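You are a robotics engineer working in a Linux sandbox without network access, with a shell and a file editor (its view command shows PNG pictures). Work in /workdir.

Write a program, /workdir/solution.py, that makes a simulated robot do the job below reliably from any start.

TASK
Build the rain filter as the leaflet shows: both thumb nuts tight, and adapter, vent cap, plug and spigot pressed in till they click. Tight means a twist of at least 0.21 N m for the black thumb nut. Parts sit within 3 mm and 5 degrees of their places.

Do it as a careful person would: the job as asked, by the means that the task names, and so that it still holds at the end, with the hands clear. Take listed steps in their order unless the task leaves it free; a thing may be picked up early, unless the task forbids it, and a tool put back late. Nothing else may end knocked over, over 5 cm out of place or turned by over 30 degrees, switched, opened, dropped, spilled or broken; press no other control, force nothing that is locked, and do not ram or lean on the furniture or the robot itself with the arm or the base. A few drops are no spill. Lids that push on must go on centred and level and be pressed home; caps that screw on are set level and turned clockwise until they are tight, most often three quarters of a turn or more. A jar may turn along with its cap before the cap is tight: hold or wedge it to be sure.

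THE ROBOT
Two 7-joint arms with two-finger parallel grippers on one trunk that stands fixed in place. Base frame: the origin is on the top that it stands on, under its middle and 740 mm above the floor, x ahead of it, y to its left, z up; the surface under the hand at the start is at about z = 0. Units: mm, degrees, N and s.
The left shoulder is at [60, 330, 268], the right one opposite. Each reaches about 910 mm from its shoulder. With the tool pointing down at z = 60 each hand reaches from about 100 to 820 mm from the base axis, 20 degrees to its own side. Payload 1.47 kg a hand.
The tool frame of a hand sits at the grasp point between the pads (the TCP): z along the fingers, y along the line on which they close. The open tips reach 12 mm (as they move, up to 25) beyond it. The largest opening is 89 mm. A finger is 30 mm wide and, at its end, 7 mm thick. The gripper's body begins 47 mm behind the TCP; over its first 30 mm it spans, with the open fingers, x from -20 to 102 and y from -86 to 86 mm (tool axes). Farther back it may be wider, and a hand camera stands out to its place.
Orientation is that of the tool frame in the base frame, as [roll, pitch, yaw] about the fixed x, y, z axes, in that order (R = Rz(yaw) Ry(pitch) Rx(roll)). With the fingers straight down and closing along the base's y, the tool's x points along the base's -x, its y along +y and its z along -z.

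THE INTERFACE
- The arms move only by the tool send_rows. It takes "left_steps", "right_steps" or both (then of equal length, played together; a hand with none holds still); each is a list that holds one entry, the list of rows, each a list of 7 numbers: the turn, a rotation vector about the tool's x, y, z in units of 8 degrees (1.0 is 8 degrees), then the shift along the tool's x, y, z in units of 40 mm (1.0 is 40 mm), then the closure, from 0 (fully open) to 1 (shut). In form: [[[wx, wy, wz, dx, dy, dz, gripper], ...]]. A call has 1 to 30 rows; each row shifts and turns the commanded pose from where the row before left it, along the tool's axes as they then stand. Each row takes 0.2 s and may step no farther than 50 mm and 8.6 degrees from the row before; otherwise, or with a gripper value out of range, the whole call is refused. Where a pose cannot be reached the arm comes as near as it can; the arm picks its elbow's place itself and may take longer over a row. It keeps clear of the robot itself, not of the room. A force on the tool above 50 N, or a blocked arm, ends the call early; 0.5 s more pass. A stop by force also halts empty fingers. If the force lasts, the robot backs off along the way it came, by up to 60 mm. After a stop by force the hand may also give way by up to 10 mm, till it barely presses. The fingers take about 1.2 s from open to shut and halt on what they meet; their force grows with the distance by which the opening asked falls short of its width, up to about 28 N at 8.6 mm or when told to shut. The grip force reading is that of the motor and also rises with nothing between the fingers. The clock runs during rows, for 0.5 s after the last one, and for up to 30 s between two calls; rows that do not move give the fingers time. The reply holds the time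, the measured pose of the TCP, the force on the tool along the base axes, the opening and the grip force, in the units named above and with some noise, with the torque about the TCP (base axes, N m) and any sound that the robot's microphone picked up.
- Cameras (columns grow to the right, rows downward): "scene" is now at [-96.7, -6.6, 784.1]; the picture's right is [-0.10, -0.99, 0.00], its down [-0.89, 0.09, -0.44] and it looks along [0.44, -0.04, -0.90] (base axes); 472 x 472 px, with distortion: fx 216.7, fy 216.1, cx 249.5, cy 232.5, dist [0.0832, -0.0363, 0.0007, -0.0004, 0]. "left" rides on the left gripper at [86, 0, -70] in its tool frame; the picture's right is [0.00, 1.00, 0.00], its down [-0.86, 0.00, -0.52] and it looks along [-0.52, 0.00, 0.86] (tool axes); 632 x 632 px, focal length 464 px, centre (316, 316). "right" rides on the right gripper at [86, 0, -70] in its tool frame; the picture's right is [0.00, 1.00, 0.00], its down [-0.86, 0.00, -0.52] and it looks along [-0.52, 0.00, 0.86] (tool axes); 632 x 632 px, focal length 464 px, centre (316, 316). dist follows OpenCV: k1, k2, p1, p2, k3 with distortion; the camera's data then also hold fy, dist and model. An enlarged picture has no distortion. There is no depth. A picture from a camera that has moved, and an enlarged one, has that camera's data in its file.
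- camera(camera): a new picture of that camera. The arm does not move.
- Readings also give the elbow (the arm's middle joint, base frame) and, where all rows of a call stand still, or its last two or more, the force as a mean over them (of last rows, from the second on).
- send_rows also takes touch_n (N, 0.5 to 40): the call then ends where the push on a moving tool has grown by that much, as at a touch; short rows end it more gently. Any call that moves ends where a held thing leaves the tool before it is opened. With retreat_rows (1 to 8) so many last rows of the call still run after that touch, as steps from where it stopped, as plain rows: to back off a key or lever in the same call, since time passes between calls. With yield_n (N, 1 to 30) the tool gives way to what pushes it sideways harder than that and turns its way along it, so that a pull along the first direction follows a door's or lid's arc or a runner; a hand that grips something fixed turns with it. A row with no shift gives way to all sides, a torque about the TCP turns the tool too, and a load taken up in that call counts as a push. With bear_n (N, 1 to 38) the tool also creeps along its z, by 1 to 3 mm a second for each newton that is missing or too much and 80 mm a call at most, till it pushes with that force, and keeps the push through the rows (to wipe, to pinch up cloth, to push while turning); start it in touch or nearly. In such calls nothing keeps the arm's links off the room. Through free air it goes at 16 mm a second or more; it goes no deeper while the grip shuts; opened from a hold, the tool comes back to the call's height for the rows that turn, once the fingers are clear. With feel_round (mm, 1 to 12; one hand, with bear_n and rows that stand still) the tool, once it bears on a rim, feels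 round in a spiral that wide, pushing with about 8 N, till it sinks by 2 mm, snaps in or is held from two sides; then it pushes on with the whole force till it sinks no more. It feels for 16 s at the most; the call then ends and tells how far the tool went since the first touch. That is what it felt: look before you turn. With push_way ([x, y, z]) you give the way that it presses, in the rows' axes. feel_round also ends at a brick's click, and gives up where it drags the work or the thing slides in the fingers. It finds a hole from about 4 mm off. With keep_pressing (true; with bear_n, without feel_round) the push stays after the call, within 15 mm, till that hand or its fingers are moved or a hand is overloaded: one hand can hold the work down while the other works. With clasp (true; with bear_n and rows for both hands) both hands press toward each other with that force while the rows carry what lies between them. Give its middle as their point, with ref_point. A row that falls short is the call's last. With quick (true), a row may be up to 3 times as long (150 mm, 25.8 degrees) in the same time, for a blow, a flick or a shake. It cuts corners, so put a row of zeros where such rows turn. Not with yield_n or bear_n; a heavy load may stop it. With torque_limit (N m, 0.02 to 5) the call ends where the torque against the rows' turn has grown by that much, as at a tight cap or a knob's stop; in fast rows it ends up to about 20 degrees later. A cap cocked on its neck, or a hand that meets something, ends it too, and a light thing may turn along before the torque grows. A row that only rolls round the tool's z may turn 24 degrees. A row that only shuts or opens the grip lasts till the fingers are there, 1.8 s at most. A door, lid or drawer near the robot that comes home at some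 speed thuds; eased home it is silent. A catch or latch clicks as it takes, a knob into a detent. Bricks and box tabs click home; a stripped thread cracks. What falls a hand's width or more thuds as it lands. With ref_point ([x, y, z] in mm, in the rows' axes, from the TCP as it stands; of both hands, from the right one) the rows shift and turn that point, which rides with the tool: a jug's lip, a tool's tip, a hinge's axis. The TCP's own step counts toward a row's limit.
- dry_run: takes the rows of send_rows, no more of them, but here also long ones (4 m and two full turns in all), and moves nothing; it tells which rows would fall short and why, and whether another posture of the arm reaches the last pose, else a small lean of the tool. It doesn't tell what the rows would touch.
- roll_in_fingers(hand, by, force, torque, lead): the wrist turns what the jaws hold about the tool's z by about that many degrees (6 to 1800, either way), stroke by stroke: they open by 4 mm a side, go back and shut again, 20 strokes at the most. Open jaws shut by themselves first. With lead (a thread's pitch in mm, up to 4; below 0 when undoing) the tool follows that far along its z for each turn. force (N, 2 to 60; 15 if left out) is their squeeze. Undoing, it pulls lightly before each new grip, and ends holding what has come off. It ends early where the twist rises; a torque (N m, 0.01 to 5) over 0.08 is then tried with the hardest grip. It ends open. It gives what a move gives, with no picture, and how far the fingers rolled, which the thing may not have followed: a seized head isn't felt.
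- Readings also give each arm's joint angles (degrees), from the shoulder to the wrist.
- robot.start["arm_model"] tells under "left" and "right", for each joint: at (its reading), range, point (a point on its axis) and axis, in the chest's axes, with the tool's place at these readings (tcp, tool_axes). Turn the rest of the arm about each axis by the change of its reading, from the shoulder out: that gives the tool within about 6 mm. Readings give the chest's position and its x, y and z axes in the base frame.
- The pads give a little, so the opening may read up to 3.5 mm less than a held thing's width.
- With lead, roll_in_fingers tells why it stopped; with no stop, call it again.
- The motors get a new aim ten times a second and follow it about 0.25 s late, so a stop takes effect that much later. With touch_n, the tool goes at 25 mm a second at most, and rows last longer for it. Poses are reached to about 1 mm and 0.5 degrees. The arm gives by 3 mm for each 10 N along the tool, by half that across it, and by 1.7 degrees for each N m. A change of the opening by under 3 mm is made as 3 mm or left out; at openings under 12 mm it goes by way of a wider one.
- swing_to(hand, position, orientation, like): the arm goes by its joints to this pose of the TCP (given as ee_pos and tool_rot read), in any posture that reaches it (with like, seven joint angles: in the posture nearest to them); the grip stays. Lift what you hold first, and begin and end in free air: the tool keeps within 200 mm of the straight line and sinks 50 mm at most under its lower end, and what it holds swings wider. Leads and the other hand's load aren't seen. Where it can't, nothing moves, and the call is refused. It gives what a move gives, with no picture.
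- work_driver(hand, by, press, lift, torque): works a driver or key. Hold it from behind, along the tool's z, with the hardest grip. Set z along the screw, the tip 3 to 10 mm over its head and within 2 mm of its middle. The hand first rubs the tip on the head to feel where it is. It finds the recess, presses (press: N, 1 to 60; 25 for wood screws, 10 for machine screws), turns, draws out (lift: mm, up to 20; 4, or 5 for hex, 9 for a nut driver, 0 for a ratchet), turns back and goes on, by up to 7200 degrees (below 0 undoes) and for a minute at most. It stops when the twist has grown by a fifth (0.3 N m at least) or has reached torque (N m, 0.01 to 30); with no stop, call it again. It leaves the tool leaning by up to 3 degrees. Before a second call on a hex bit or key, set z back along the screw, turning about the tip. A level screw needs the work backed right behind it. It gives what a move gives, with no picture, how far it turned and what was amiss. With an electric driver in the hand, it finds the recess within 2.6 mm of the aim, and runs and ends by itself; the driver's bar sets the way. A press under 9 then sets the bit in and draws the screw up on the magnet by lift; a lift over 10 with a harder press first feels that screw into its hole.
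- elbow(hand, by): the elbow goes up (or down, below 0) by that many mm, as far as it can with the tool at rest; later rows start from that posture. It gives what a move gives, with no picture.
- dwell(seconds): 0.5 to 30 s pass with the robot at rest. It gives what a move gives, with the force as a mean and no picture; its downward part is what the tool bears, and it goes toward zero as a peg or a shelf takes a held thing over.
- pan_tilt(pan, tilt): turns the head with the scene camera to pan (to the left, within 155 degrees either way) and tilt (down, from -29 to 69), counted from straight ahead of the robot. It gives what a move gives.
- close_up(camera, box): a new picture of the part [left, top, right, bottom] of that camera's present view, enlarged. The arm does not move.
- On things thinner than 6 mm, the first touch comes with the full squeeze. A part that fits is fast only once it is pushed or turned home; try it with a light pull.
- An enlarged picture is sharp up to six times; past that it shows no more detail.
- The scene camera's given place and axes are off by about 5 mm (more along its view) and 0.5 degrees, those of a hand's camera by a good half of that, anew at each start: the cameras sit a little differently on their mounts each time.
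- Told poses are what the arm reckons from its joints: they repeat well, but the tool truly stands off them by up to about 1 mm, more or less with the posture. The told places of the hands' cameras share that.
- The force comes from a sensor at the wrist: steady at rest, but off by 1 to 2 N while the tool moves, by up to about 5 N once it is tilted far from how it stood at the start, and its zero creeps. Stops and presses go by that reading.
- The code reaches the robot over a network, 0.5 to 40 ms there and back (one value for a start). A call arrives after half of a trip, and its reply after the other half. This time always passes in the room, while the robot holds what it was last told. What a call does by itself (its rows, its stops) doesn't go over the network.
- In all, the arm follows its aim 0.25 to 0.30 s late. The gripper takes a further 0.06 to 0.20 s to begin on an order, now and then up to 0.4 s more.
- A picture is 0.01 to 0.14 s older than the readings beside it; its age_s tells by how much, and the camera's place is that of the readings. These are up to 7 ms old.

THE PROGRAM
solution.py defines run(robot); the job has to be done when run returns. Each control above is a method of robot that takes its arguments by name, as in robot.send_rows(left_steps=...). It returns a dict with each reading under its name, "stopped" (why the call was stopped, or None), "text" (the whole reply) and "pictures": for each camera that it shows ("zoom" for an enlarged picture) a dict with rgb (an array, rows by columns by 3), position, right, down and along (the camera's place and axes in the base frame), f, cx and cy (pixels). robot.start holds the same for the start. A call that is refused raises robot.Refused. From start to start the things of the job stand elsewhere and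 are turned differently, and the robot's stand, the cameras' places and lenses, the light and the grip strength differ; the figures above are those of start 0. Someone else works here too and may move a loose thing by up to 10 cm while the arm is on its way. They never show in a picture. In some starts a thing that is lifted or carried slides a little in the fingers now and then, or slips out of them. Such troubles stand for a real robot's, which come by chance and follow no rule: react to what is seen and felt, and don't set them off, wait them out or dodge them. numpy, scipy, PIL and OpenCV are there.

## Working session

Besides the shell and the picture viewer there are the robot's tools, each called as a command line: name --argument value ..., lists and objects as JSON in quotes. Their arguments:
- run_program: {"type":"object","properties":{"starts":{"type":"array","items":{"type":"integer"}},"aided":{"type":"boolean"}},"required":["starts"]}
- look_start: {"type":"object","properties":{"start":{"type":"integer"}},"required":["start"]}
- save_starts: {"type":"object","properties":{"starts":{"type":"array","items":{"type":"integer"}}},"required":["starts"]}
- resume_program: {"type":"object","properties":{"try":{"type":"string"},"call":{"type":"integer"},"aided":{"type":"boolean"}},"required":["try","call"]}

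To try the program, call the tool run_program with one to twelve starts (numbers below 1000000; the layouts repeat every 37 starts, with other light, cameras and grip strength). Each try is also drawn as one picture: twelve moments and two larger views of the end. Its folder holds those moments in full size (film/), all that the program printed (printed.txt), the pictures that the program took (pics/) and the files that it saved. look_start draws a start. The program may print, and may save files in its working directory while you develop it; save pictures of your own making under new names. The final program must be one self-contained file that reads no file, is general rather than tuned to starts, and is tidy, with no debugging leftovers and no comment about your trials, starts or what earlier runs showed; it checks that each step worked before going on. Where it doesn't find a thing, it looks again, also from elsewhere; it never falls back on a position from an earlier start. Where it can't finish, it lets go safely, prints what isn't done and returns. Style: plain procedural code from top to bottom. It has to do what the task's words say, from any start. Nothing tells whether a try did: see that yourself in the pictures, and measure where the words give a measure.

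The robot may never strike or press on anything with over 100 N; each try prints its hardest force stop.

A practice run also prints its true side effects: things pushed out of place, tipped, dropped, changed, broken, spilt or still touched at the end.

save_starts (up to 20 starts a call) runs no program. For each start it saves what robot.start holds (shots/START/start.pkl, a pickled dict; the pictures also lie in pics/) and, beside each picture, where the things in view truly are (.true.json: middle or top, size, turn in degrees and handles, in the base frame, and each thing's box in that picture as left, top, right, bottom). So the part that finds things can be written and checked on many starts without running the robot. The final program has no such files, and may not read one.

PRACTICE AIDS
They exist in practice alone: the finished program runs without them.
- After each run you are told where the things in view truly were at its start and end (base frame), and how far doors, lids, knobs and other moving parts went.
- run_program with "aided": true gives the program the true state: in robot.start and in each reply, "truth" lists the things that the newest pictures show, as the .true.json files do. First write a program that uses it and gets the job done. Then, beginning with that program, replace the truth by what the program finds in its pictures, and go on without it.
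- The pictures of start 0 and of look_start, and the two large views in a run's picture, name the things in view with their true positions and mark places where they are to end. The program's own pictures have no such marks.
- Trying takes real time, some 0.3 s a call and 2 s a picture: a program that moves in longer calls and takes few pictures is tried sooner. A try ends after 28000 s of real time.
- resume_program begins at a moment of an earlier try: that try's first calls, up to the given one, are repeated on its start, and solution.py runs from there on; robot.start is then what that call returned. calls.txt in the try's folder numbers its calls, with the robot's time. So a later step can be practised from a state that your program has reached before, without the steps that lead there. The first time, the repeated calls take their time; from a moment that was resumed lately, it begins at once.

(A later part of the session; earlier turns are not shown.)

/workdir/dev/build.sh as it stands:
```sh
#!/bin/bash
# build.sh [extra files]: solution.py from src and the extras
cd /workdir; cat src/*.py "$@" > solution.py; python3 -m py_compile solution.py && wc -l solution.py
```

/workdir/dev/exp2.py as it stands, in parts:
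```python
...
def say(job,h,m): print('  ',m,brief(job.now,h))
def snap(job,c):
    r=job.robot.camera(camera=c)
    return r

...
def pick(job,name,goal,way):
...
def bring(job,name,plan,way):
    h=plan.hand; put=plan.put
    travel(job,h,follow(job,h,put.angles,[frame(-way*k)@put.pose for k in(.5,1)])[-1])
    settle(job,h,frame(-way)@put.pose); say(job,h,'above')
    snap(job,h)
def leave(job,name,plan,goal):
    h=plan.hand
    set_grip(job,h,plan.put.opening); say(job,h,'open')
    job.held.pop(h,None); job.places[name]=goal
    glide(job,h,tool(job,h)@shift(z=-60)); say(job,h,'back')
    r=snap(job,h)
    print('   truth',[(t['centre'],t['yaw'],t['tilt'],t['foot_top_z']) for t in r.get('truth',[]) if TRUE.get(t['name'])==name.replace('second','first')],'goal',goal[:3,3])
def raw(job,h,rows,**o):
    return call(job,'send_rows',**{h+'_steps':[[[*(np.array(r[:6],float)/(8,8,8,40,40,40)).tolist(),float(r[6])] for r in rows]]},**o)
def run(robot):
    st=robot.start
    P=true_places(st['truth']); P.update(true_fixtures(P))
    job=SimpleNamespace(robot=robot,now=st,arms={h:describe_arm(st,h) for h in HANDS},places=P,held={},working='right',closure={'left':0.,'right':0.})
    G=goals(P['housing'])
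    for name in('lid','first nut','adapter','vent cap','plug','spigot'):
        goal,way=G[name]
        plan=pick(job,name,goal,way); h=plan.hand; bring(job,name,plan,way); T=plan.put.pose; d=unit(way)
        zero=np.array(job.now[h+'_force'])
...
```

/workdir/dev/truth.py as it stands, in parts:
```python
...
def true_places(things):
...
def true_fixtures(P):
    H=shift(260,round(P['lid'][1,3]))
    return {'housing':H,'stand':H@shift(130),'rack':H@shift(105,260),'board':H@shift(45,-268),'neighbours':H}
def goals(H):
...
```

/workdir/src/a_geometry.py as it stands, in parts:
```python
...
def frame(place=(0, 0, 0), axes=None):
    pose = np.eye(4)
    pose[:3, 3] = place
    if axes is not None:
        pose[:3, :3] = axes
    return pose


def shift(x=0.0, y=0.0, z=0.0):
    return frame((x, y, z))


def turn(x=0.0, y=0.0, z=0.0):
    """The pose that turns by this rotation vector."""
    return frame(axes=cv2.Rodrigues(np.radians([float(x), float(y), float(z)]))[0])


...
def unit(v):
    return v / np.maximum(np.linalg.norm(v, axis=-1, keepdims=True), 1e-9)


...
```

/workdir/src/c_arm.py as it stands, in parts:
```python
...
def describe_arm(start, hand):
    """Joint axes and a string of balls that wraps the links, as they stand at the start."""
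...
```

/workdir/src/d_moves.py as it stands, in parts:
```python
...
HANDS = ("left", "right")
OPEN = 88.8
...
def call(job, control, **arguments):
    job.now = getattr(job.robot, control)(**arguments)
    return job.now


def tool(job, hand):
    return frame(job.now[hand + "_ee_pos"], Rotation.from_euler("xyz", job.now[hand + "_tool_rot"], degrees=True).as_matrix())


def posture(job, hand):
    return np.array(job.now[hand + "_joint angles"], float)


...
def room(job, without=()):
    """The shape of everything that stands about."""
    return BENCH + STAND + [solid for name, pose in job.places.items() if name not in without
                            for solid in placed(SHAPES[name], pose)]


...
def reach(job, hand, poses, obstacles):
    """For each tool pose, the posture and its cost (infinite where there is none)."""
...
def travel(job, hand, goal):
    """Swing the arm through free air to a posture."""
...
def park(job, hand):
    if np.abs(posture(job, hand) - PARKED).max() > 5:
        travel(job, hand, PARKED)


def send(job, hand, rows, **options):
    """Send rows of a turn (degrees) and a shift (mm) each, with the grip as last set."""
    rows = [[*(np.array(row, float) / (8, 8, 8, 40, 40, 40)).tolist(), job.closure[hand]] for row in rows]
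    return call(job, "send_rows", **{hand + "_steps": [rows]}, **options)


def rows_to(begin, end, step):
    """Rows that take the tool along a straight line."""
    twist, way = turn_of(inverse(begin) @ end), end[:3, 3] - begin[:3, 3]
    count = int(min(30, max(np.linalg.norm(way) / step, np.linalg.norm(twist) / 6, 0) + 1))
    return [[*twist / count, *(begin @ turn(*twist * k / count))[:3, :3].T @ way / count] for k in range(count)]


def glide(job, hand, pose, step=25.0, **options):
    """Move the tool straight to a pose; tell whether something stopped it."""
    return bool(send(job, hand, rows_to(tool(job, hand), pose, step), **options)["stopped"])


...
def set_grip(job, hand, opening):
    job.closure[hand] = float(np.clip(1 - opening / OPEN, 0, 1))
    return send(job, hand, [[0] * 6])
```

View /workdir/v/a.png

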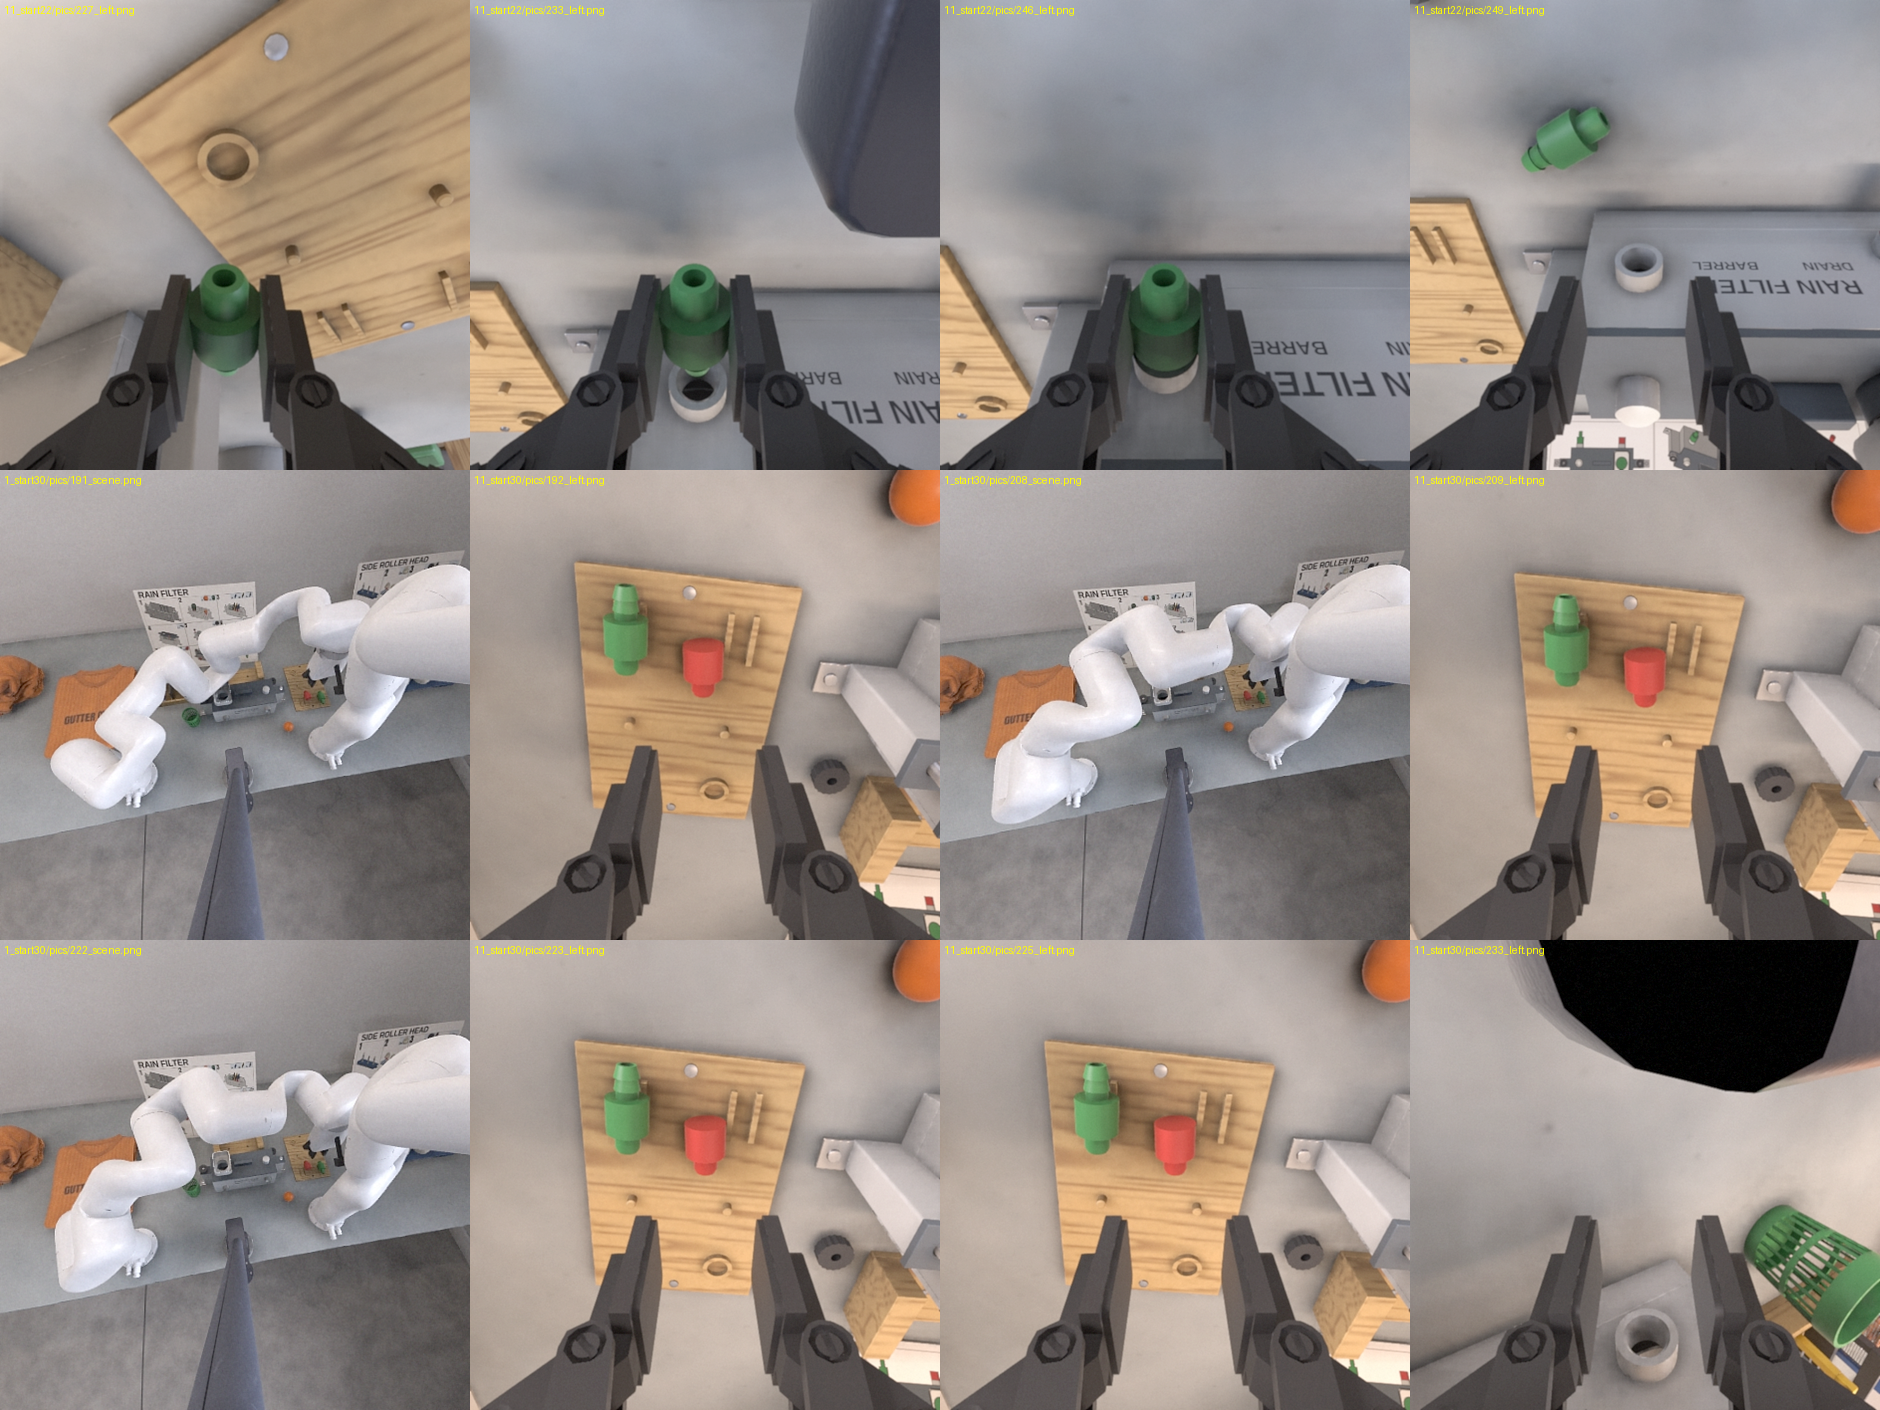

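```bash
cd /workdir; python3 - <<'E'
s=open('dev/exp2.py').read()
s=s[:s.index('def run(robot)')]
s+='''
def nutyaw(job,goal):
    c=[t for t in job.now.get('truth',[]) if t['name']=='black thumb nut' and np.linalg.norm(np.array(t['centre'][:2])-goal[:2,3])<10]
    return c[0]['yaw'] if c else None
def probe(job):
    h='left'; park(job,'right')
    for base,label in(((60,-330),'other'),((0,0),'mast')):
      for z in(30,90,200):
        out=[]
        for yaw in(180,135,90,0):
            T0=shift(330,base[1],z+60 if z<200 else z)@turn(z=yaw)@turn(x=180)
            T0[2,3]=max(T0[2,3],200)
            if z==30 or 1:
                a,c=reach(job,h,T0[None],room(job))
                if not np.isfinite(c[0]): out.append(None); continue
                travel(job,h,a[0])
            T1=T0.copy(); T1[2,3]=z; T2=T1.copy(); T2[0,3]=base[0]+40
            rows=rows_to(tool(job,h),T1,200)+rows_to(T1,T2,11)
            r=job.robot.dry_run(left_steps=[[[*(np.array(x)/(8,8,8,40,40,40)).tolist(),0.5] for x in rows]])
            print(label,z,yaw,len(rows),'step',round((330-T2[0,3])/len(rows_to(T1,T2,11)),1),r['text'][:500].replace('\\n',' '))
def run(robot):
    st=robot.start
    P=true_places(st['truth']); P.update(true_fixtures(P))
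    job=SimpleNamespace(robot=robot,now=st,arms={h:describe_arm(st,h) for h in HANDS},places=P,held={},working='right',closure={'left':0.,'right':0.})
    if P['housing'][1,3]==-10: return probe(job)
    G=goals(P['housing'])
    for name in('lid','first nut'):
        goal,way=G[name]
        plan=pick(job,name,goal,way); h=plan.hand; bring(job,name,plan,way); T=plan.put.pose; d=unit(way)
        glide(job,h,frame(d*2)@T,touch_n=5); say(job,h,'in %s'%T[:3,3].round(1))
        if 'nut' in name:
            send(job,h,[[0]*6]*3,bear_n=8,feel_round=3); say(job,h,'felt')
            snap(job,h); send(job,h,[[0,0,0,0,0,-3]]); say(job,h,'eased'); print('yaw0',nutyaw(job,goal))
            sign=np.sign(job.arms[h]['axis'][6]@job.arms[h]['tool'][:3,2])
            shut,loose=1-20/OPEN,1-38/OPEN; gone=0
            while gone<2040:
                a=min(115-sign*posture(job,h)[6],2041-gone); n=int(np.ceil(a/23.9)); b=sign*posture(job,h)[6]+a+115; m=int(np.ceil(b/23.9))
                raw(job,h,[[0]*6+[shut]]+[[0,0,a/n,0,0,a/n/360*1.25,shut]]*n+[[0]*6+[shut]]+[[0]*6+[loose]]+[[0,0,-b/m,0,0,0,loose]]*m,torque_limit=0.15); gone+=a; print('stroke',round(gone),nutyaw(job,goal),tool(job,h)[2,3])
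                if job.now['stopped']: break
            job.closure[h]=1.0; send(job,h,[[0]*6]); say(job,h,'grip')
            send(job,h,[[0,0,7.5,0,0,0.026]]*30,torque_limit=0.08); say(job,h,'slow'); print('yaw',nutyaw(job,goal))
            def log(m):
                r=job.now; print(m,round(r[h+'_tool_rot'][2],1),'nut',nutyaw(job,goal),'M',r[h+'_ft_torque'],'Fz',r[h+'_force'][2],'w',r[h+'_grip_width'],r[h+'_grasp_force'],'z',r[h+'_ee_pos'][2],r.get('heard',''),r['stopped'] or '')
            for k in range(30):
                send(job,h,[[0,0,1 if k<20 else 6,0,0,0]]); log('tight')
            for k in range(5):
                call(job,'dwell',seconds=0.5); log('dwell')
            set_grip(job,h,38); log('opened')
            send(job,h,[[0,0,-20,0,0,0]]*5); set_grip(job,h,0); log('regrip')
            for k in range(4):
                send(job,h,[[0,0,3,0,0,0]]*8); log('again')
            set_grip(job,h,38); send(job,h,[[0,0,-20,0,0,0]]*5)
            call(job,'roll_in_fingers',hand=h,by=90,torque=0.5,force=30,lead=1.25); log('rif'); print(job.now['text'][-200:])
            set_grip(job,h,38); send(job,h,[[0,0,0,0,0,-22]]); 
            b=sign*posture(job,h)[6]+110; send(job,h,[[0,0,-b/12,0,0,0]]*12); set_grip(job,h,15)
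            send(job,h,[[0,0,0,0,0,14]],touch_n=4); log('on top')
            for f in(15,25,38,38):
                for k in range(4):
                    send(job,h,[[0]*6]*2+[[0,0,2,0,0,0]]*5,bear_n=f); log('tips %d'%f)
            send(job,h,[[0,0,0,0,0,-20]]*2); log('off'); snap(job,h)
            return
        leave(job,name,plan,goal)
'''
open('dev/exp3.py','w').write(s)
E
dev/build.sh dev/truth.py dev/exp3.py
```

```text
792 solution.py
```

run_program --starts '[12,9,23,30]' --aided true

```text
start 12: the program ran to its end; ended at 47 s after 27 calls; force stops 0; side effects: none; picture: runs/012_start12/film.png
truly, at the start (base frame, mm): weir plate middle [365.0, 250.0, 44.0], turned -90.0 degrees; coarse screen middle [365.0, 208.0, 44.0], turned -90.0 degrees; fine screen middle [365.0, 292.0, 44.0], turned -90.0 degrees; leaf basket middle [478.0, 212.0, 36.0], turned 98.0 degrees; float ball middle [283.0, -190.0, 18.0], turned 177.0 degrees; filter lid middle [390.0, -10.0, 64.0], turned -90.0 degrees; black thumb nut middle [66.0, -152.0, 8.0], turned 157.0 degrees; black thumb nut middle [439.0, -176.0, 8.0], turned 0.0 degrees; downspout adapter middle [203.0, 189.0, 22.0], turned -64.0 degrees; vent cap middle [479.0, -311.0, 10.0], turned -118.0 degrees; drain plug middle [311.0, -284.0, 21.0], turned 117.0 degrees; hose spigot middle [263.0, -314.0, 21.0], turned -98.0 degrees; filter leaflet middle [644.0, -16.0, 133.0], turned -91.0 degrees
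truly, at the end (base frame, mm): weir plate middle [365.0, 250.0, 44.0], turned -90.0 degrees; coarse screen middle [365.0, 208.0, 44.0], turned -90.0 degrees; fine screen middle [365.0, 292.0, 44.0], turned -90.0 degrees; leaf basket middle [478.0, 212.0, 36.0], turned 98.0 degrees; float ball middle [283.0, -190.0, 18.0], turned 177.0 degrees; filter lid middle [390.0, -10.0, 64.0], turned -90.0 degrees; black thumb nut middle [66.0, -152.0, 8.0], turned 157.0 degrees; black thumb nut middle [439.0, -176.0, 8.0], turned 0.0 degrees; downspout adapter middle [203.0, 189.0, 22.0], turned -64.0 degrees; vent cap middle [479.0, -311.0, 10.0], turned -118.0 degrees; drain plug middle [311.0, -284.0, 21.0], turned 117.0 degrees; hose spigot middle [263.0, -314.0, 21.0], turned -98.0 degrees; filter leaflet middle [644.0, -16.0, 133.0], turned -91.0 degrees
mast 30 180 28 step 10.7 left hand would fall short: row 21, 22, 23, 24, 25, 26, 27, 28 (row 21: the arm would meet the robot's body; short by 8.0 mm and 0.0 degrees; no clear posture reaches the last pose from here)
mast 30 90 28 step 10.7 left hand would fall short: row 22, 23, 24, 25, 26, 27, 28 (row 22: the arm would meet the robot's body; short by 12.0 mm and 0.0 degrees; no clear posture reaches the last pose from here)
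mast 30 0 28 step 10.7 left hand would fall short: row 26, 27, 28 (row 26: the arm would meet the robot's body; short by 11.0 mm and 0.0 degrees; no clear posture reaches the last pose from here)
mast 90 180 28 step 10.7 left hand would fall short: row 22, 23, 24, 25, 26, 27, 28 (row 22: the arm would meet the robot's body; short by 4.0 mm and 0.0 degrees; no clear posture reaches the last pose from here; it does with the tool turned by [-30.0, 0.0, 0.0] degrees about the base axes)
mast 90 90 28 step 10.7 left hand would fall short: row 24, 25, 26, 27, 28 (row 24: the arm would meet the robot's body; short by 9.0 mm and 0.0 degrees; no clear posture reaches the last pose from here)
mast 90 0 28 step 10.7 left hand would fall short: row 27, 28 (row 27: the arm would meet the robot's body; short by 5.0 mm and 0.0 degrees; no clear posture reaches the last pose from here; it does with the tool turned by [-11.0, 11.0, 0.0] degrees about the base axes)
mast 200 180 28 step 10.7 left hand would fall short: row 25, 26, 27, 28 (row 25: the arm would meet the robot's body; short by 7.0 mm and 0.0 degrees; no clear posture reaches the last pose from here; it does with the tool turned by [-30.0, 0.0, 0.0] degrees about the base axes)
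mast 200 90 28 step 10.7 left hand would fall short: row 27, 28 (row 27: the arm would meet the robot's body; short by 11.0 mm and 0.0 degrees; no clear posture reaches the last pose from here; it does with the tool turned by [0.0, 30.0, 0.0] degrees about the base axes)
mast 200 0 28 step 10.7 every row is in reach

start 9: the program ran to its end; ended at 250 s after 135 calls; force stops 0; side effects: filter nut is still touched; picture: runs/012_start9/film.png
truly, at the start (base frame, mm): weir plate middle [365.0, 300.0, 44.0], turned -90.0 degrees; coarse screen middle [365.0, 258.0, 44.0], turned -90.0 degrees; fine screen middle [365.0, 342.0, 44.0], turned -90.0 degrees; leaf basket middle [152.0, 151.0, 36.0], turned -57.0 degrees; float ball middle [170.0, 50.0, 18.0], turned 65.0 degrees; filter lid middle [390.0, 40.0, 64.0], turned -90.0 degrees; black thumb nut middle [356.0, -349.0, 8.0], turned 82.0 degrees; black thumb nut middle [438.0, -321.0, 8.0], turned 98.0 degrees; downspout adapter middle [479.0, 346.0, 22.0], turned -2.0 degrees; vent cap middle [346.0, -92.0, 10.0], turned 62.0 degrees; drain plug middle [297.0, -215.0, 21.0], turned -73.0 degrees; hose spigot middle [233.0, -264.0, 25.0], turned -90.0 degrees; filter leaflet middle [593.0, 38.0, 133.0], turned -96.0 degrees; cracked roller middle [245.0, -450.0, 20.0], turned -90.0 degrees
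truly, at the end (base frame, mm): weir plate middle [365.0, 300.0, 44.0], turned -90.0 degrees; coarse screen middle [365.0, 258.0, 44.0], turned -90.0 degrees; fine screen middle [365.0, 342.0, 44.0], turned -90.0 degrees; leaf basket middle [152.0, 151.0, 36.0], turned -57.0 degrees; float ball middle [170.0, 50.0, 18.0], turned 65.0 degrees; filter lid middle [260.0, 40.0, 109.0], turned -90.0 degrees; black thumb nut middle [260.0, 178.0, 108.0], turned 4.0 degrees; black thumb nut middle [438.0, -321.0, 8.0], turned 98.0 degrees; downspout adapter middle [479.0, 346.0, 22.0], turned -2.0 degrees; vent cap middle [346.0, -92.0, 10.0], turned 62.0 degrees; drain plug middle [297.0, -215.0, 21.0], turned -73.0 degrees; hose spigot middle [233.0, -264.0, 25.0], turned -90.0 degrees; filter leaflet middle [593.0, 38.0, 133.0], turned -96.0 degrees; folded crew t-shirt middle [358.0, 588.0, 29.0], turned -89.0 degrees; folded crew t-shirt middle [365.0, 591.0, 9.0], turned -91.0 degrees
130.2  
dwell -117.6 nut 7.0 M [-0.08, -0.02, -0.22] Fz 0.1 w 30.1 27.8 z 130.2  
dwell -117.6 nut 7.0 M [-0.02, -0.03, 0.1] Fz 0.1 w 30.1 27.7 z 130.3  
dwell -117.6 nut 7.0 M [0.0, 0.16, -0.14] Fz 0.1 w 30.1 27.9 z 130.3  
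opened -117.6 nut 7.0 M [-0.01, -0.01, 0.01] Fz 0.0 w 38.1 0.0 z 129.7  
regrip -17.4 nut 7.0 M [-0.1, 0.02, 0.02] Fz 2.0 w 30.1 28.0 z 129.5  
again -40.7 nut 6.0 M [-0.11, 0.04, 0.37] Fz 0.0 w 29.1 27.9 z 129.2  
again -65.4 nut 6.0 M [-0.06, 0.02, 0.13] Fz 0.9 w 29.1 28.1 z 129.4  
again -89.4 nut 5.0 M [-0.04, -0.03, 0.25] Fz 0.0 w 30.1 27.3 z 129.4  
again -113.2 nut 5.0 M [0.05, 0.08, 0.33] Fz -0.1 w 30.1 28.2 z 129.4  
rif -103.4 nut 4.0 M [-0.02, 0.0, -0.01] Fz -0.1 w 44.5 0.1 z 129.2  
7.6]
right_elbow: [95.8, -184.1, 524.7]
chest position: [-0.1, -0.0, 268.0]
chest axes: [[1.0, 0.0, 0.0], [0.0, 1.0, 0.0], [0.0, 0.0, 1.0]]
head pan, tilt: [-2.7, 63.8]
fingers rolled: 90.0
strokes: 2
on top 174.6 nut 4.0 M [-0.04, 0.02, 0.0] Fz 0.9 w 15.2 0.5 z 141.1  stopped in row 1 (right hand): the force on the tool changed by as much as was asked; the commanded pose now lies on the row's line, as far along as the tool got
tips 15 164.5 nut 4.0 M [-0.32, 0.13, 0.14] Fz 15.0 w 16.0 2.3 z 141.2  
tips 15 154.5 nut 4.0 M [-0.26, 0.07, 0.11] Fz 14.3 w 15.7 1.4 z 141.1  
tips 15 144.5 nut 4.0 M [-0.36, -0.03, 0.12] Fz 14.9 w 16.0 1.2 z 140.6  
tips 15 134.4 nut 4.0 M [-0.21, -0.12, 0.04] Fz 15.0 w 15.2 0.2 z 140.3  
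tips 25 124.4 nut 4.0 M [-0.32, -0.15, -0.1] Fz 23.5 w 12.5 1.6 z 140.0  
tips 25 114.4 nut 4.0 M [-0.23, -0.23, 0.06] Fz 23.1 w 12.0 1.4 z 139.8  
tips 25 104.4 nut 4.0 M [-0.23, -0.24, 0.09] Fz 24.5 w 14.7 2.2 z 139.8  
tips 25 94.4 nut 4.0 M [-0.24, -0.2, 0.13] Fz 24.5 w 18.4 2.9 z 139.5  
tips 38 84.3 nut 4.0 M [-0.49, -0.18, 0.05] Fz 34.3 w 26.4 10.7 z 137.6  
tips 38 74.3 nut 4.0 M [-0.7, -0.17, 0.21] Fz 40.8 w 14.7 6.0 z 139.3  
tips 38 64.3 nut 4.0 M [-0.6, -0.07, 0.33] Fz 39.0 w 32.8 18.9 z 134.0  
tips 38 54.2 nut 4.0 M [-0.57, 0.0, 0.36] Fz 39.0 w 32.8 18.4 z 134.3  
tips 38 44.4 nut 4.0 M [-0.58, -0.05, 0.39] Fz 37.8 w 32.3 17.3 z 134.6  
tips 38 34.2 nut 4.0 M [-0.55, 0.03, 0.36] Fz 37.4 w 32.3 17.2 z 134.5  
tips 38 23.9 nut 4.0 M [-0.43, 0.12, 0.35] Fz 37.0 w 32.8 17.6 z 134.2  
tips 38 14.2 nut 4.0 M [-0.45, 0.19, 0.37] Fz 39.2 w 33.3 19.6 z 134.0  
off 14.6 nut 4.0 M [-0.06, 0.09, -0.01] Fz 5.2 w 15.2 0.1 z 140.1  stopped in row 2 (right hand): the held thing left the tool; the commanded pose is now the measured one

start 23: the program ran to its end; ended at 246 s after 132 calls; force stops 0; side effects: none; picture: runs/012_start23/film.png
truly, at the start (base frame, mm): weir plate middle [365.0, 200.0, 44.0], turned -90.0 degrees; coarse screen middle [365.0, 158.0, 44.0], turned -90.0 degrees; fine screen middle [365.0, 242.0, 44.0], turned -90.0 degrees; leaf basket middle [158.0, 91.0, 36.0], turned -167.0 degrees; float ball middle [147.0, -181.0, 18.0], turned -39.0 degrees; filter lid middle [390.0, -60.0, 64.0], turned -90.0 degrees; black thumb nut middle [561.0, -355.0, 8.0], turned -106.0 degrees; black thumb nut middle [469.0, -226.0, 8.0], turned -102.0 degrees; downspout adapter middle [210.0, 267.0, 22.0], turned 83.0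 degrees; vent cap middle [484.0, -154.0, 10.0], turned -180.0 degrees; drain plug middle [345.0, -313.0, 21.0], turned -118.0 degrees; hose spigot middle [277.0, -311.0, 21.0], turned -69.0 degrees; filter leaflet middle [622.0, -5.0, 133.0], turned -92.0 degrees
truly, at the end (base frame, mm): weir plate middle [365.0, 200.0, 44.0], turned -90.0 degrees; coarse screen middle [365.0, 158.0, 44.0], turned -90.0 degrees; fine screen middle [365.0, 242.0, 44.0], turned -90.0 degrees; leaf basket middle [158.0, 91.0, 36.0], turned -167.0 degrees; float ball middle [147.0, -181.0, 18.0], turned -39.0 degrees; filter lid middle [260.0, -60.0, 109.0], turned -90.0 degrees; black thumb nut middle [260.0, 78.0, 108.0], turned -173.0 degrees; black thumb nut middle [469.0, -226.0, 8.0], turned -102.0 degrees; downspout adapter middle [210.0, 267.0, 22.0], turned 83.0 degrees; vent cap middle [484.0, -154.0, 10.0], turned -180.0 degrees; drain plug middle [345.0, -313.0, 21.0], turned -118.0 degrees; hose spigot middle [277.0, -311.0, 21.0], turned -69.0 degrees; filter leaflet middle [622.0, -5.0, 133.0], turned -92.0 degrees; folded crew t-shirt middle [358.0, 488.0, 29.0], turned -89.0 degrees; folded crew t-shirt middle [365.0, 491.0, 9.0], turned -91.0 degrees
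06, 0.01] Fz -0.1 w 38.5 0.1 z 130.0  
regrip -22.4 nut -174.0 M [0.0, 0.04, 0.04] Fz 2.9 w 29.9 28.0 z 129.8  
again -45.7 nut -174.0 M [0.01, -0.05, 0.43] Fz 0.6 w 29.6 27.9 z 129.5  
again -69.6 nut -174.0 M [-0.02, -0.05, 0.38] Fz 0.7 w 28.9 28.1 z 129.4  
again -94.0 nut -175.0 M [0.04, 0.08, 0.15] Fz 0.2 w 29.6 28.0 z 129.4  
again -118.1 nut -175.0 M [-0.01, -0.07, 0.3] Fz -0.1 w 29.9 27.7 z 129.5  
rif -108.4 nut -176.0 M [0.02, -0.06, 0.01] Fz 0.1 w 44.7 0.0 z 129.8  
170.8]
right_elbow: [87.1, -258.0, 556.0]
chest position: [0.0, 0.1, 267.9]
chest axes: [[1.0, 0.0, 0.0], [0.0, 1.0, 0.0], [0.0, 0.0, 1.0]]
head pan, tilt: [-2.6, 61.5]
fingers rolled: 90.0
strokes: 2
on top 173.3 nut -176.0 M [0.05, -0.06, 0.01] Fz 0.5 w 14.3 0.2 z 141.3  stopped in row 1 (right hand): the force on the tool changed by as much as was asked; the commanded pose now lies on the row's line, as far along as the tool got
tips 15 163.2 nut -176.0 M [-0.18, 0.03, 0.1] Fz 15.4 w 15.1 1.0 z 141.4  
tips 15 153.3 nut -176.0 M [-0.12, 0.03, 0.14] Fz 15.5 w 15.1 1.1 z 141.5  
tips 15 143.1 nut -176.0 M [-0.24, 0.11, 0.17] Fz 17.0 w 15.6 2.4 z 141.4  
tips 15 133.3 nut -176.0 M [-0.12, 0.06, 0.16] Fz 14.9 w 15.1 1.5 z 141.4  
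tips 25 123.4 nut -176.0 M [-0.29, 0.21, 0.27] Fz 26.1 w 15.6 3.0 z 141.5  
tips 25 113.4 nut -177.0 M [-0.25, 0.22, 0.25] Fz 24.3 w 15.1 1.1 z 141.5  
tips 25 103.4 nut -177.0 M [-0.29, 0.16, 0.2] Fz 24.8 w 14.8 0.9 z 141.3  
tips 25 93.2 nut -177.0 M [-0.11, 0.0, 0.17] Fz 23.2 w 15.1 0.5 z 141.1  
tips 38 82.8 nut -177.0 M [-0.38, -0.08, -0.28] Fz 34.3 w 22.9 8.2 z 139.8  
tips 38 77.4 nut -176.0 M [0.05, -0.02, 0.04] Fz 3.0 w 13.3 0.1 z 141.4  stopped in row 7 (right hand): the held thing left the tool; the commanded pose is now the measured one
tips 38 67.4 nut -177.0 M [-0.68, 0.27, -0.01] Fz 37.8 w 13.3 6.3 z 140.4  
tips 38 57.1 nut -177.0 M [-0.14, 0.04, 0.04] Fz 4.2 w 14.8 0.0 z 141.0  stopped in row 7 (right hand): the held thing left the tool; the commanded pose is now the measured one
tips 38 46.9 nut -176.0 M [-0.67, 0.25, 0.09] Fz 35.5 w 19.2 3.3 z 139.3  
tips 38 44.5 nut -175.0 M [-0.04, 0.04, 0.04] Fz 5.1 w 12.7 0.2 z 141.1  stopped in row 5 (right hand): the held thing left the tool; the commanded pose is now the measured one
tips 38 34.8 nut -174.0 M [-0.74, 0.38, 0.13] Fz 36.2 w 13.5 4.2 z 140.5  
tips 38 24.7 nut -173.0 M [-0.76, 0.37, 0.25] Fz 37.8 w 14.3 6.2 z 140.7  
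off 24.7 nut -173.0 M [0.05, -0.04, 0.0] Fz 0.1 w 14.8 0.1 z 160.7

start 30: the program ran to its end; ended at 235 s after 126 calls; force stops 1, the hardest at 50 N; side effects: none; picture: runs/012_start30/film.png
truly, at the start (base frame, mm): weir plate middle [365.0, 200.0, 44.0], turned -90.0 degrees; coarse screen middle [365.0, 158.0, 44.0], turned -90.0 degrees; fine screen middle [365.0, 242.0, 44.0], turned -90.0 degrees; leaf basket middle [229.0, 135.0, 36.0], turned -117.0 degrees; float ball middle [141.0, -210.0, 18.0], turned -149.0 degrees; filter lid middle [390.0, -60.0, 64.0], turned -90.0 degrees; black thumb nut middle [441.0, -216.0, 8.0], turned -96.0 degrees; black thumb nut middle [347.0, -197.0, 8.0], turned -132.0 degrees; downspout adapter middle [93.0, 113.0, 22.0], turned -138.0 degrees; vent cap middle [565.0, -232.0, 10.0], turned 16.0 degrees; drain plug middle [256.0, -314.0, 21.0], turned -84.0 degrees; hose spigot middle [233.0, -364.0, 25.0], turned -90.0 degrees; filter leaflet middle [570.0, 45.0, 133.0], turned -93.0 degrees
truly, at the end (base frame, mm): weir plate middle [365.0, 200.0, 44.0], turned -90.0 degrees; coarse screen middle [365.0, 158.0, 44.0], turned -90.0 degrees; fine screen middle [365.0, 242.0, 44.0], turned -90.0 degrees; leaf basket middle [229.0, 135.0, 36.0], turned -117.0 degrees; float ball middle [141.0, -210.0, 18.0], turned -149.0 degrees; filter lid middle [260.0, -61.0, 109.0], turned -90.0 degrees; black thumb nut middle [260.0, 78.0, 108.0], turned -174.0 degrees; black thumb nut middle [347.0, -197.0, 8.0], turned -132.0 degrees; downspout adapter middle [93.0, 113.0, 22.0], turned -138.0 degrees; vent cap middle [565.0, -232.0, 10.0], turned 16.0 degrees; drain plug middle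 [256.0, -314.0, 21.0], turned -84.0 degrees; hose spigot middle [233.0, -364.0, 25.0], turned -90.0 degrees; filter leaflet middle [570.0, 45.0, 133.0], turned -93.0 degrees; folded crew t-shirt middle [359.0, 488.0, 29.0], turned -89.0 degrees
.01] Fz -0.1 w 29.7 28.0 z 125.6  
again -13.1 nut -51.0 M [-0.03, 0.02, 0.0] Fz -0.1 w 29.7 27.7 z 125.3  
again -36.9 nut -75.0 M [0.02, 0.02, 0.03] Fz 0.6 w 29.7 27.8 z 125.2  
again -60.9 nut -99.0 M [0.07, -0.02, 0.04] Fz 0.2 w 29.7 28.0 z 125.3  
again -84.9 nut -124.0 M [0.19, -0.05, 0.04] Fz 0.0 w 29.7 27.5 z 125.3  
rif -8.0 nut -173.0 M [0.03, 0.05, 0.0] Fz 0.0 w 44.1 0.1 z 125.1  the twist at the wrist rose to the torque asked for
 -0.1, 268.1]
chest axes: [[1.0, 0.0, 0.0], [0.0, 1.0, 0.0], [0.0, 0.0, 1.0]]
head pan, tilt: [-10.2, 64.1]
fingers rolled: 46.0
strokes: 2
stopped: the twist at the wrist rose to the torque asked for
on top 67.2 nut -173.0 M [0.04, 0.05, 0.0] Fz 0.4 w 14.7 0.0 z 141.3  stopped in row 1 (left hand): the force on the tool changed by as much as was asked; the commanded pose now lies on the row's line, as far along as the tool got
tips 15 57.2 nut -173.0 M [0.08, -0.01, 0.08] Fz 13.0 w 14.7 0.5 z 141.2  
tips 15 47.2 nut -173.0 M [0.2, 0.16, 0.16] Fz 15.5 w 15.3 1.2 z 141.4  
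tips 15 37.4 nut -173.0 M [0.07, 0.2, 0.11] Fz 14.5 w 15.3 1.5 z 141.2  
tips 15 27.3 nut -173.0 M [0.12, 0.14, 0.12] Fz 15.3 w 15.3 1.2 z 141.2  
tips 25 17.4 nut -173.0 M [0.32, 0.26, 0.23] Fz 24.0 w 15.3 1.7 z 141.2  
tips 25 7.5 nut -173.0 M [0.4, 0.22, 0.26] Fz 27.6 w 15.3 1.6 z 141.4  
tips 25 -2.4 nut -173.0 M [0.45, 0.14, 0.3] Fz 26.7 w 15.3 1.7 z 141.4  
tips 25 -12.8 nut -173.0 M [0.36, 0.3, 0.24] Fz 25.9 w 15.3 1.0 z 141.4  
tips 38 -22.4 nut -173.0 M [0.3, 0.42, 0.26] Fz 35.2 w 15.3 1.8 z 141.2  
tips 38 -32.6 nut -174.0 M [-0.06, 0.58, 0.16] Fz 36.0 w 15.9 2.5 z 140.7  
tips 38 -42.8 nut -174.0 M [0.14, 0.74, 0.08] Fz 38.3 w 13.5 5.0 z 141.1  
tips 38 -43.5 nut -174.0 M [0.09, 0.12, 0.04] Fz 3.8 w 14.7 0.1 z 141.6  stopped in row 4 (left hand): the held thing left the tool; the commanded pose is now the measured one
tips 38 -53.6 nut -174.0 M [0.46, 0.54, 0.02] Fz 36.8 w 11.7 4.0 z 140.8  
tips 38 -57.5 nut -174.0 M [0.02, 0.04, 0.02] Fz 1.9 w 15.3 0.1 z 141.3  stopped in row 6 (left hand): the held thing left the tool; the commanded pose is now the measured one
tips 38 -58.8 nut -174.0 M [0.07, 0.05, 0.02] Fz 3.2 w 15.3 0.0 z 141.1  stopped in row 5 (left hand): the force on the tool passed its limit at 50 N (the readings are from after the stop); the commanded pose is now the measured one
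tips 38 -68.8 nut -174.0 M [0.38, 0.47, -0.04] Fz 35.8 w 15.3 3.0 z 140.7  
off -68.8 nut -174.0 M [-0.02, 0.04, -0.01] Fz -0.4 w 13.5 0.0 z 164.9
```

```bash
cd /workdir; cat runs/012_start12/printed.txt | cut -c1-420;  cat runs/012_start9/printed.txt | cut -c1-260 | sed 's/ q=\[[^]]*\]//; s/stop=None//' | tail -n +8
```

```text
mast 30 180 28 step 10.7 left hand would fall short: row 21, 22, 23, 24, 25, 26, 27, 28 (row 21: the arm would meet the robot's body; short by 8.0 mm and 0.0 degrees; no clear posture reaches the last pose from here)
mast 30 90 28 step 10.7 left hand would fall short: row 22, 23, 24, 25, 26, 27, 28 (row 22: the arm would meet the robot's body; short by 12.0 mm and 0.0 degrees; no clear posture reaches the last pose from here)
mast 30 0 28 step 10.7 left hand would fall short: row 26, 27, 28 (row 26: the arm would meet the robot's body; short by 11.0 mm and 0.0 degrees; no clear posture reaches the last pose from here)
mast 90 180 28 step 10.7 left hand would fall short: row 22, 23, 24, 25, 26, 27, 28 (row 22: the arm would meet the robot's body; short by 4.0 mm and 0.0 degrees; no clear posture reaches the last pose from here; it does with the tool turned by [-30.0, 0.0, 0.0] degrees about the base axes)
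mast 90 90 28 step 10.7 left hand would fall short: row 24, 25, 26, 27, 28 (row 24: the arm would meet the robot's body; short by 9.0 mm and 0.0 degrees; no clear posture reaches the last pose from here)
mast 90 0 28 step 10.7 left hand would fall short: row 27, 28 (row 27: the arm would meet the robot's body; short by 5.0 mm and 0.0 degrees; no clear posture reaches the last pose from here; it does with the tool turned by [-11.0, 11.0, 0.0] degrees about the base axes)
mast 200 180 28 step 10.7 left hand would fall short: row 25, 26, 27, 28 (row 25: the arm would meet the robot's body; short by 7.0 mm and 0.0 degrees; no clear posture reaches the last pose from here; it does with the tool turned by [-30.0, 0.0, 0.0] degrees about the base axes)
mast 200 90 28 step 10.7 left hand would fall short: row 27, 28 (row 27: the arm would meet the robot's body; short by 11.0 mm and 0.0 degrees; no clear posture reaches the last pose from here; it does with the tool turned by [0.0, 30.0, 0.0] degrees about the base axes)
mast 200 0 28 step 10.7 every row is in reach
first nut right 0 51.4 41.4 [ -4.  -6.   0. 164.  -0.  22.   4.] [ 69.  21.  -0. 107.  -0.  52. -21.]
   shut t=60.9 p=[356.4, -348.9, 28.5] rot=[179.7, -0.1, -8.0] F=[0.1, 0.0, 0.1] M=[0.0, 0.0, 0.01] w=30.1 g=25.7  
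   above t=70.6 p=[260.2, 178.1, 161.7] rot=[180.0, 0.0, 89.9] F=[0.0, -0.1, -0.2] M=[0.01, 0.0, 0.01] w=30.1 g=25.5  
   in [260.  178.  125.7] t=72.7 p=[260.0, 178.3, 136.0] rot=[180.0, 0.0, 89.9] F=[-0.1, 0.1, 0.8] M=[0.0, -0.01, 0.01] w=30.1 g=25.4 stop=stopped in row 2 (right hand): the force on the tool changed by as much as was asked; the
   felt t=78.8 p=[259.9, 177.8, 135.8] rot=[179.7, -1.2, 89.4] F=[0.3, 0.0, 0.3] M=[0.07, -0.02, -0.01] w=30.1 g=25.2 stop=stopped in row 3 (right hand): it sank and bears again, or is held from two sides; the commanded pose is 
   eased t=79.8 p=[260.0, 178.0, 138.8] rot=[179.7, -1.1, 89.5] F=[0.0, -0.1, -0.2] M=[0.01, -0.02, 0.0] w=30.1 g=25.4  
yaw0 179.0
stroke 136 20.0 138.2
stroke 363 153.0 137.0
stroke 592 -78.0 136.4
stroke 822 54.0 135.1
stroke 1053 -178.0 134.4
stroke 1282 -47.0 133.0
stroke 1512 84.0 132.4
stroke 1742 -147.0 131.4
stroke 1971 -17.0 130.3
stroke 2041 -87.0 130.0
   grip t=141.7 p=[259.5, 177.5, 130.0] rot=[179.0, 0.6, -172.6] F=[0.2, -1.2, 0.5] M=[-0.1, 0.01, 0.01] w=30.1 g=28.3  
   slow t=151.1 p=[260.4, 177.2, 129.4] rot=[-179.3, 0.3, -38.0] F=[-0.7, -2.9, 0.0] M=[-0.23, 0.02, 0.01] w=30.1 g=27.3  
yaw 48.0
tight -38.6 nut 47.0 M [-0.27, 0.06, 0.03] Fz 0.1 w 30.1 27.7 z 129.3  
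tight -39.6 nut 46.0 M [-0.24, 0.04, 0.03] Fz -0.1 w 30.1 28.1 z 129.3  
tight -40.7 nut 45.0 M [-0.28, 0.21, 0.03] Fz 0.0 w 30.1 28.2 z 129.3  
tight -41.7 nut 44.0 M [-0.25, 0.04, 0.04] Fz -0.1 w 30.1 28.3 z 129.3  
tight -42.8 nut 43.0 M [-0.31, 0.24, 0.02] Fz 0.1 w 30.1 27.6 z 129.3  
tight -43.8 nut 42.0 M [-0.23, 0.02, 0.03] Fz 0.1 w 30.1 27.8 z 129.3  
tight -44.8 nut 41.0 M [-0.29, 0.24, 0.03] Fz 0.0 w 30.1 27.8 z 129.3  
tight -45.5 nut 40.0 M [-0.3, 0.24, 0.03] Fz 0.1 w 30.1 27.4 z 129.3  
tight -46.6 nut 39.0 M [-0.26, 0.11, 0.04] Fz 0.0 w 30.1 28.1 z 129.3  
tight -47.6 nut 38.0 M [-0.27, 0.25, 0.04] Fz 0.0 w 30.1 28.0 z 129.3  
tight -48.8 nut 36.0 M [-0.26, 0.27, 0.04] Fz 0.0 w 30.1 28.0 z 129.3  
tight -49.6 nut 36.0 M [-0.26, 0.23, 0.03] Fz -0.1 w 30.1 27.6 z 129.3  
tight -50.6 nut 35.0 M [-0.3, 0.18, 0.02] Fz -0.1 w 30.1 28.3 z 129.3  
tight -51.7 nut 34.0 M [-0.28, 0.24, 0.03] Fz 0.0 w 30.1 27.4 z 129.3  
tight -52.7 nut 33.0 M [-0.26, 0.26, 0.03] Fz 0.0 w 30.1 28.0 z 129.4  
tight -53.7 nut 31.0 M [-0.27, 0.26, 0.03] Fz 0.0 w 30.1 27.7 z 129.4  
tight -54.5 nut 31.0 M [-0.28, 0.22, 0.04] Fz 0.0 w 30.1 27.6 z 129.4  
tight -55.5 nut 30.0 M [-0.21, 0.11, -0.01] Fz 0.0 w 30.1 27.7 z 129.4  
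tight -56.7 nut 28.0 M [-0.28, 0.15, 0.09] Fz -0.1 w 30.1 28.3 z 129.4  
tight -57.7 nut 27.0 M [-0.03, -0.15, 0.02] Fz 0.0 w 30.1 28.1 z 129.4  
tight -63.3 nut 22.0 M [-0.16, 0.15, 0.22] Fz 0.0 w 30.1 27.8 z 129.4  
tight -69.1 nut 16.0 M [-0.19, 0.09, 0.27] Fz 0.0 w 30.1 28.0 z 129.4  
tight -75.2 nut 15.0 M [-0.08, 0.15, 0.26] Fz 0.0 w 30.1 28.0 z 129.4  
tight -81.4 nut 15.0 M [0.04, -0.11, 0.12] Fz 0.1 w 29.6 28.1 z 129.6  
tight -87.3 nut 15.0 M [-0.05, 0.05, 0.23] Fz -0.1 w 29.1 27.0 z 129.6  
tight -92.9 nut 13.0 M [-0.03, -0.17, 0.37] Fz -0.1 w 28.8 28.1 z 129.6  
tight -98.9 nut 8.0 M [-0.05, -0.05, 0.52] Fz 0.0 w 29.1 28.0 z 129.7  
tight -105.0 nut 7.0 M [-0.03, -0.09, 0.43] Fz -0.1 w 29.6 27.7 z 129.8  
tight -111.1 nut 7.0 M [0.01, 0.01, 0.36] Fz 0.0 w 30.1 27.4 z 130.0  
tight -117.1 nut 7.0 M [0.01, 0.1, 0.23] Fz 0.1 w 30.1 27.6 z 130.2  
dwell -117.4 nut 7.0 M [-0.12, -0.22, 0.05] Fz 0.1 w 30.1 27.9 z 130.2  
dwell -117.5 nut 7.0 M [-0.04, -0.06, 0.14] Fz 0.1 w 30.1 28.0 z 130.2  
dwell -117.6 nut 7.0 M [-0.08, -0.02, -0.22] Fz 0.1 w 30.1 27.8 z 130.2  
dwell -117.6 nut 7.0 M [-0.02, -0.03, 0.1] Fz 0.1 w 30.1 27.7 z 130.3  
dwell -117.6 nut 7.0 M [0.0, 0.16, -0.14] Fz 0.1 w 30.1 27.9 z 130.3  
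opened -117.6 nut 7.0 M [-0.01, -0.01, 0.01] Fz 0.0 w 38.1 0.0 z 129.7  
regrip -17.4 nut 7.0 M [-0.1, 0.02, 0.02] Fz 2.0 w 30.1 28.0 z 129.5  
again -40.7 nut 6.0 M [-0.11, 0.04, 0.37] Fz 0.0 w 29.1 27.9 z 129.2  
again -65.4 nut 6.0 M [-0.06, 0.02, 0.13] Fz 0.9 w 29.1 28.1 z 129.4  
again -89.4 nut 5.0 M [-0.04, -0.03, 0.25] Fz 0.0 w 30.1 27.3 z 129.4  
again -113.2 nut 5.0 M [0.05, 0.08, 0.33] Fz -0.1 w 30.1 28.2 z 129.4  
rif -103.4 nut 4.0 M [-0.02, 0.0, -0.01] Fz -0.1 w 44.5 0.1 z 129.2  
7.6]
right_elbow: [95.8, -184.1, 524.7]
chest position: [-0.1, -0.0, 268.0]
chest axes: [[1.0, 0.0, 0.0], [0.0, 1.0, 0.0], [0.0, 0.0, 1.0]]
head pan, tilt: [-2.7, 63.8]
fingers rolled: 90.0
strokes: 2
on top 174.6 nut 4.0 M [-0.04, 0.02, 0.0] Fz 0.9 w 15.2 0.5 z 141.1  stopped in row 1 (right hand): the force on the tool changed by as much as was asked; the commanded pose now lies on the row's line, as far along as the tool got
tips 15 164.5 nut 4.0 M [-0.32, 0.13, 0.14] Fz 15.0 w 16.0 2.3 z 141.2  
tips 15 154.5 nut 4.0 M [-0.26, 0.07, 0.11] Fz 14.3 w 15.7 1.4 z 141.1  
tips 15 144.5 nut 4.0 M [-0.36, -0.03, 0.12] Fz 14.9 w 16.0 1.2 z 140.6  
tips 15 134.4 nut 4.0 M [-0.21, -0.12, 0.04] Fz 15.0 w 15.2 0.2 z 140.3  
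tips 25 124.4 nut 4.0 M [-0.32, -0.15, -0.1] Fz 23.5 w 12.5 1.6 z 140.0  
tips 25 114.4 nut 4.0 M [-0.23, -0.23, 0.06] Fz 23.1 w 12.0 1.4 z 139.8  
tips 25 104.4 nut 4.0 M [-0.23, -0.24, 0.09] Fz 24.5 w 14.7 2.2 z 139.8  
tips 25 94.4 nut 4.0 M [-0.24, -0.2, 0.13] Fz 24.5 w 18.4 2.9 z 139.5  
tips 38 84.3 nut 4.0 M [-0.49, -0.18, 0.05] Fz 34.3 w 26.4 10.7 z 137.6  
tips 38 74.3 nut 4.0 M [-0.7, -0.17, 0.21] Fz 40.8 w 14.7 6.0 z 139.3  
tips 38 64.3 nut 4.0 M [-0.6, -0.07, 0.33] Fz 39.0 w 32.8 18.9 z 134.0  
tips 38 54.2 nut 4.0 M [-0.57, 0.0, 0.36] Fz 39.0 w 32.8 18.4 z 134.3  
tips 38 44.4 nut 4.0 M [-0.58, -0.05, 0.39] Fz 37.8 w 32.3 17.3 z 134.6  
tips 38 34.2 nut 4.0 M [-0.55, 0.03, 0.36] Fz 37.4 w 32.3 17.2 z 134.5  
tips 38 23.9 nut 4.0 M [-0.43, 0.12, 0.35] Fz 37.0 w 32.8 17.6 z 134.2  
tips 38 14.2 nut 4.0 M [-0.45, 0.19, 0.37] Fz 39.2 w 33.3 19.6 z 134.0  
off 14.6 nut 4.0 M [-0.06, 0.09, -0.01] Fz 5.2 w 15.2 0.1 z 140.1  stopped in row 2 (right hand): the held thing left the tool; the commanded pose is now the measured one
```

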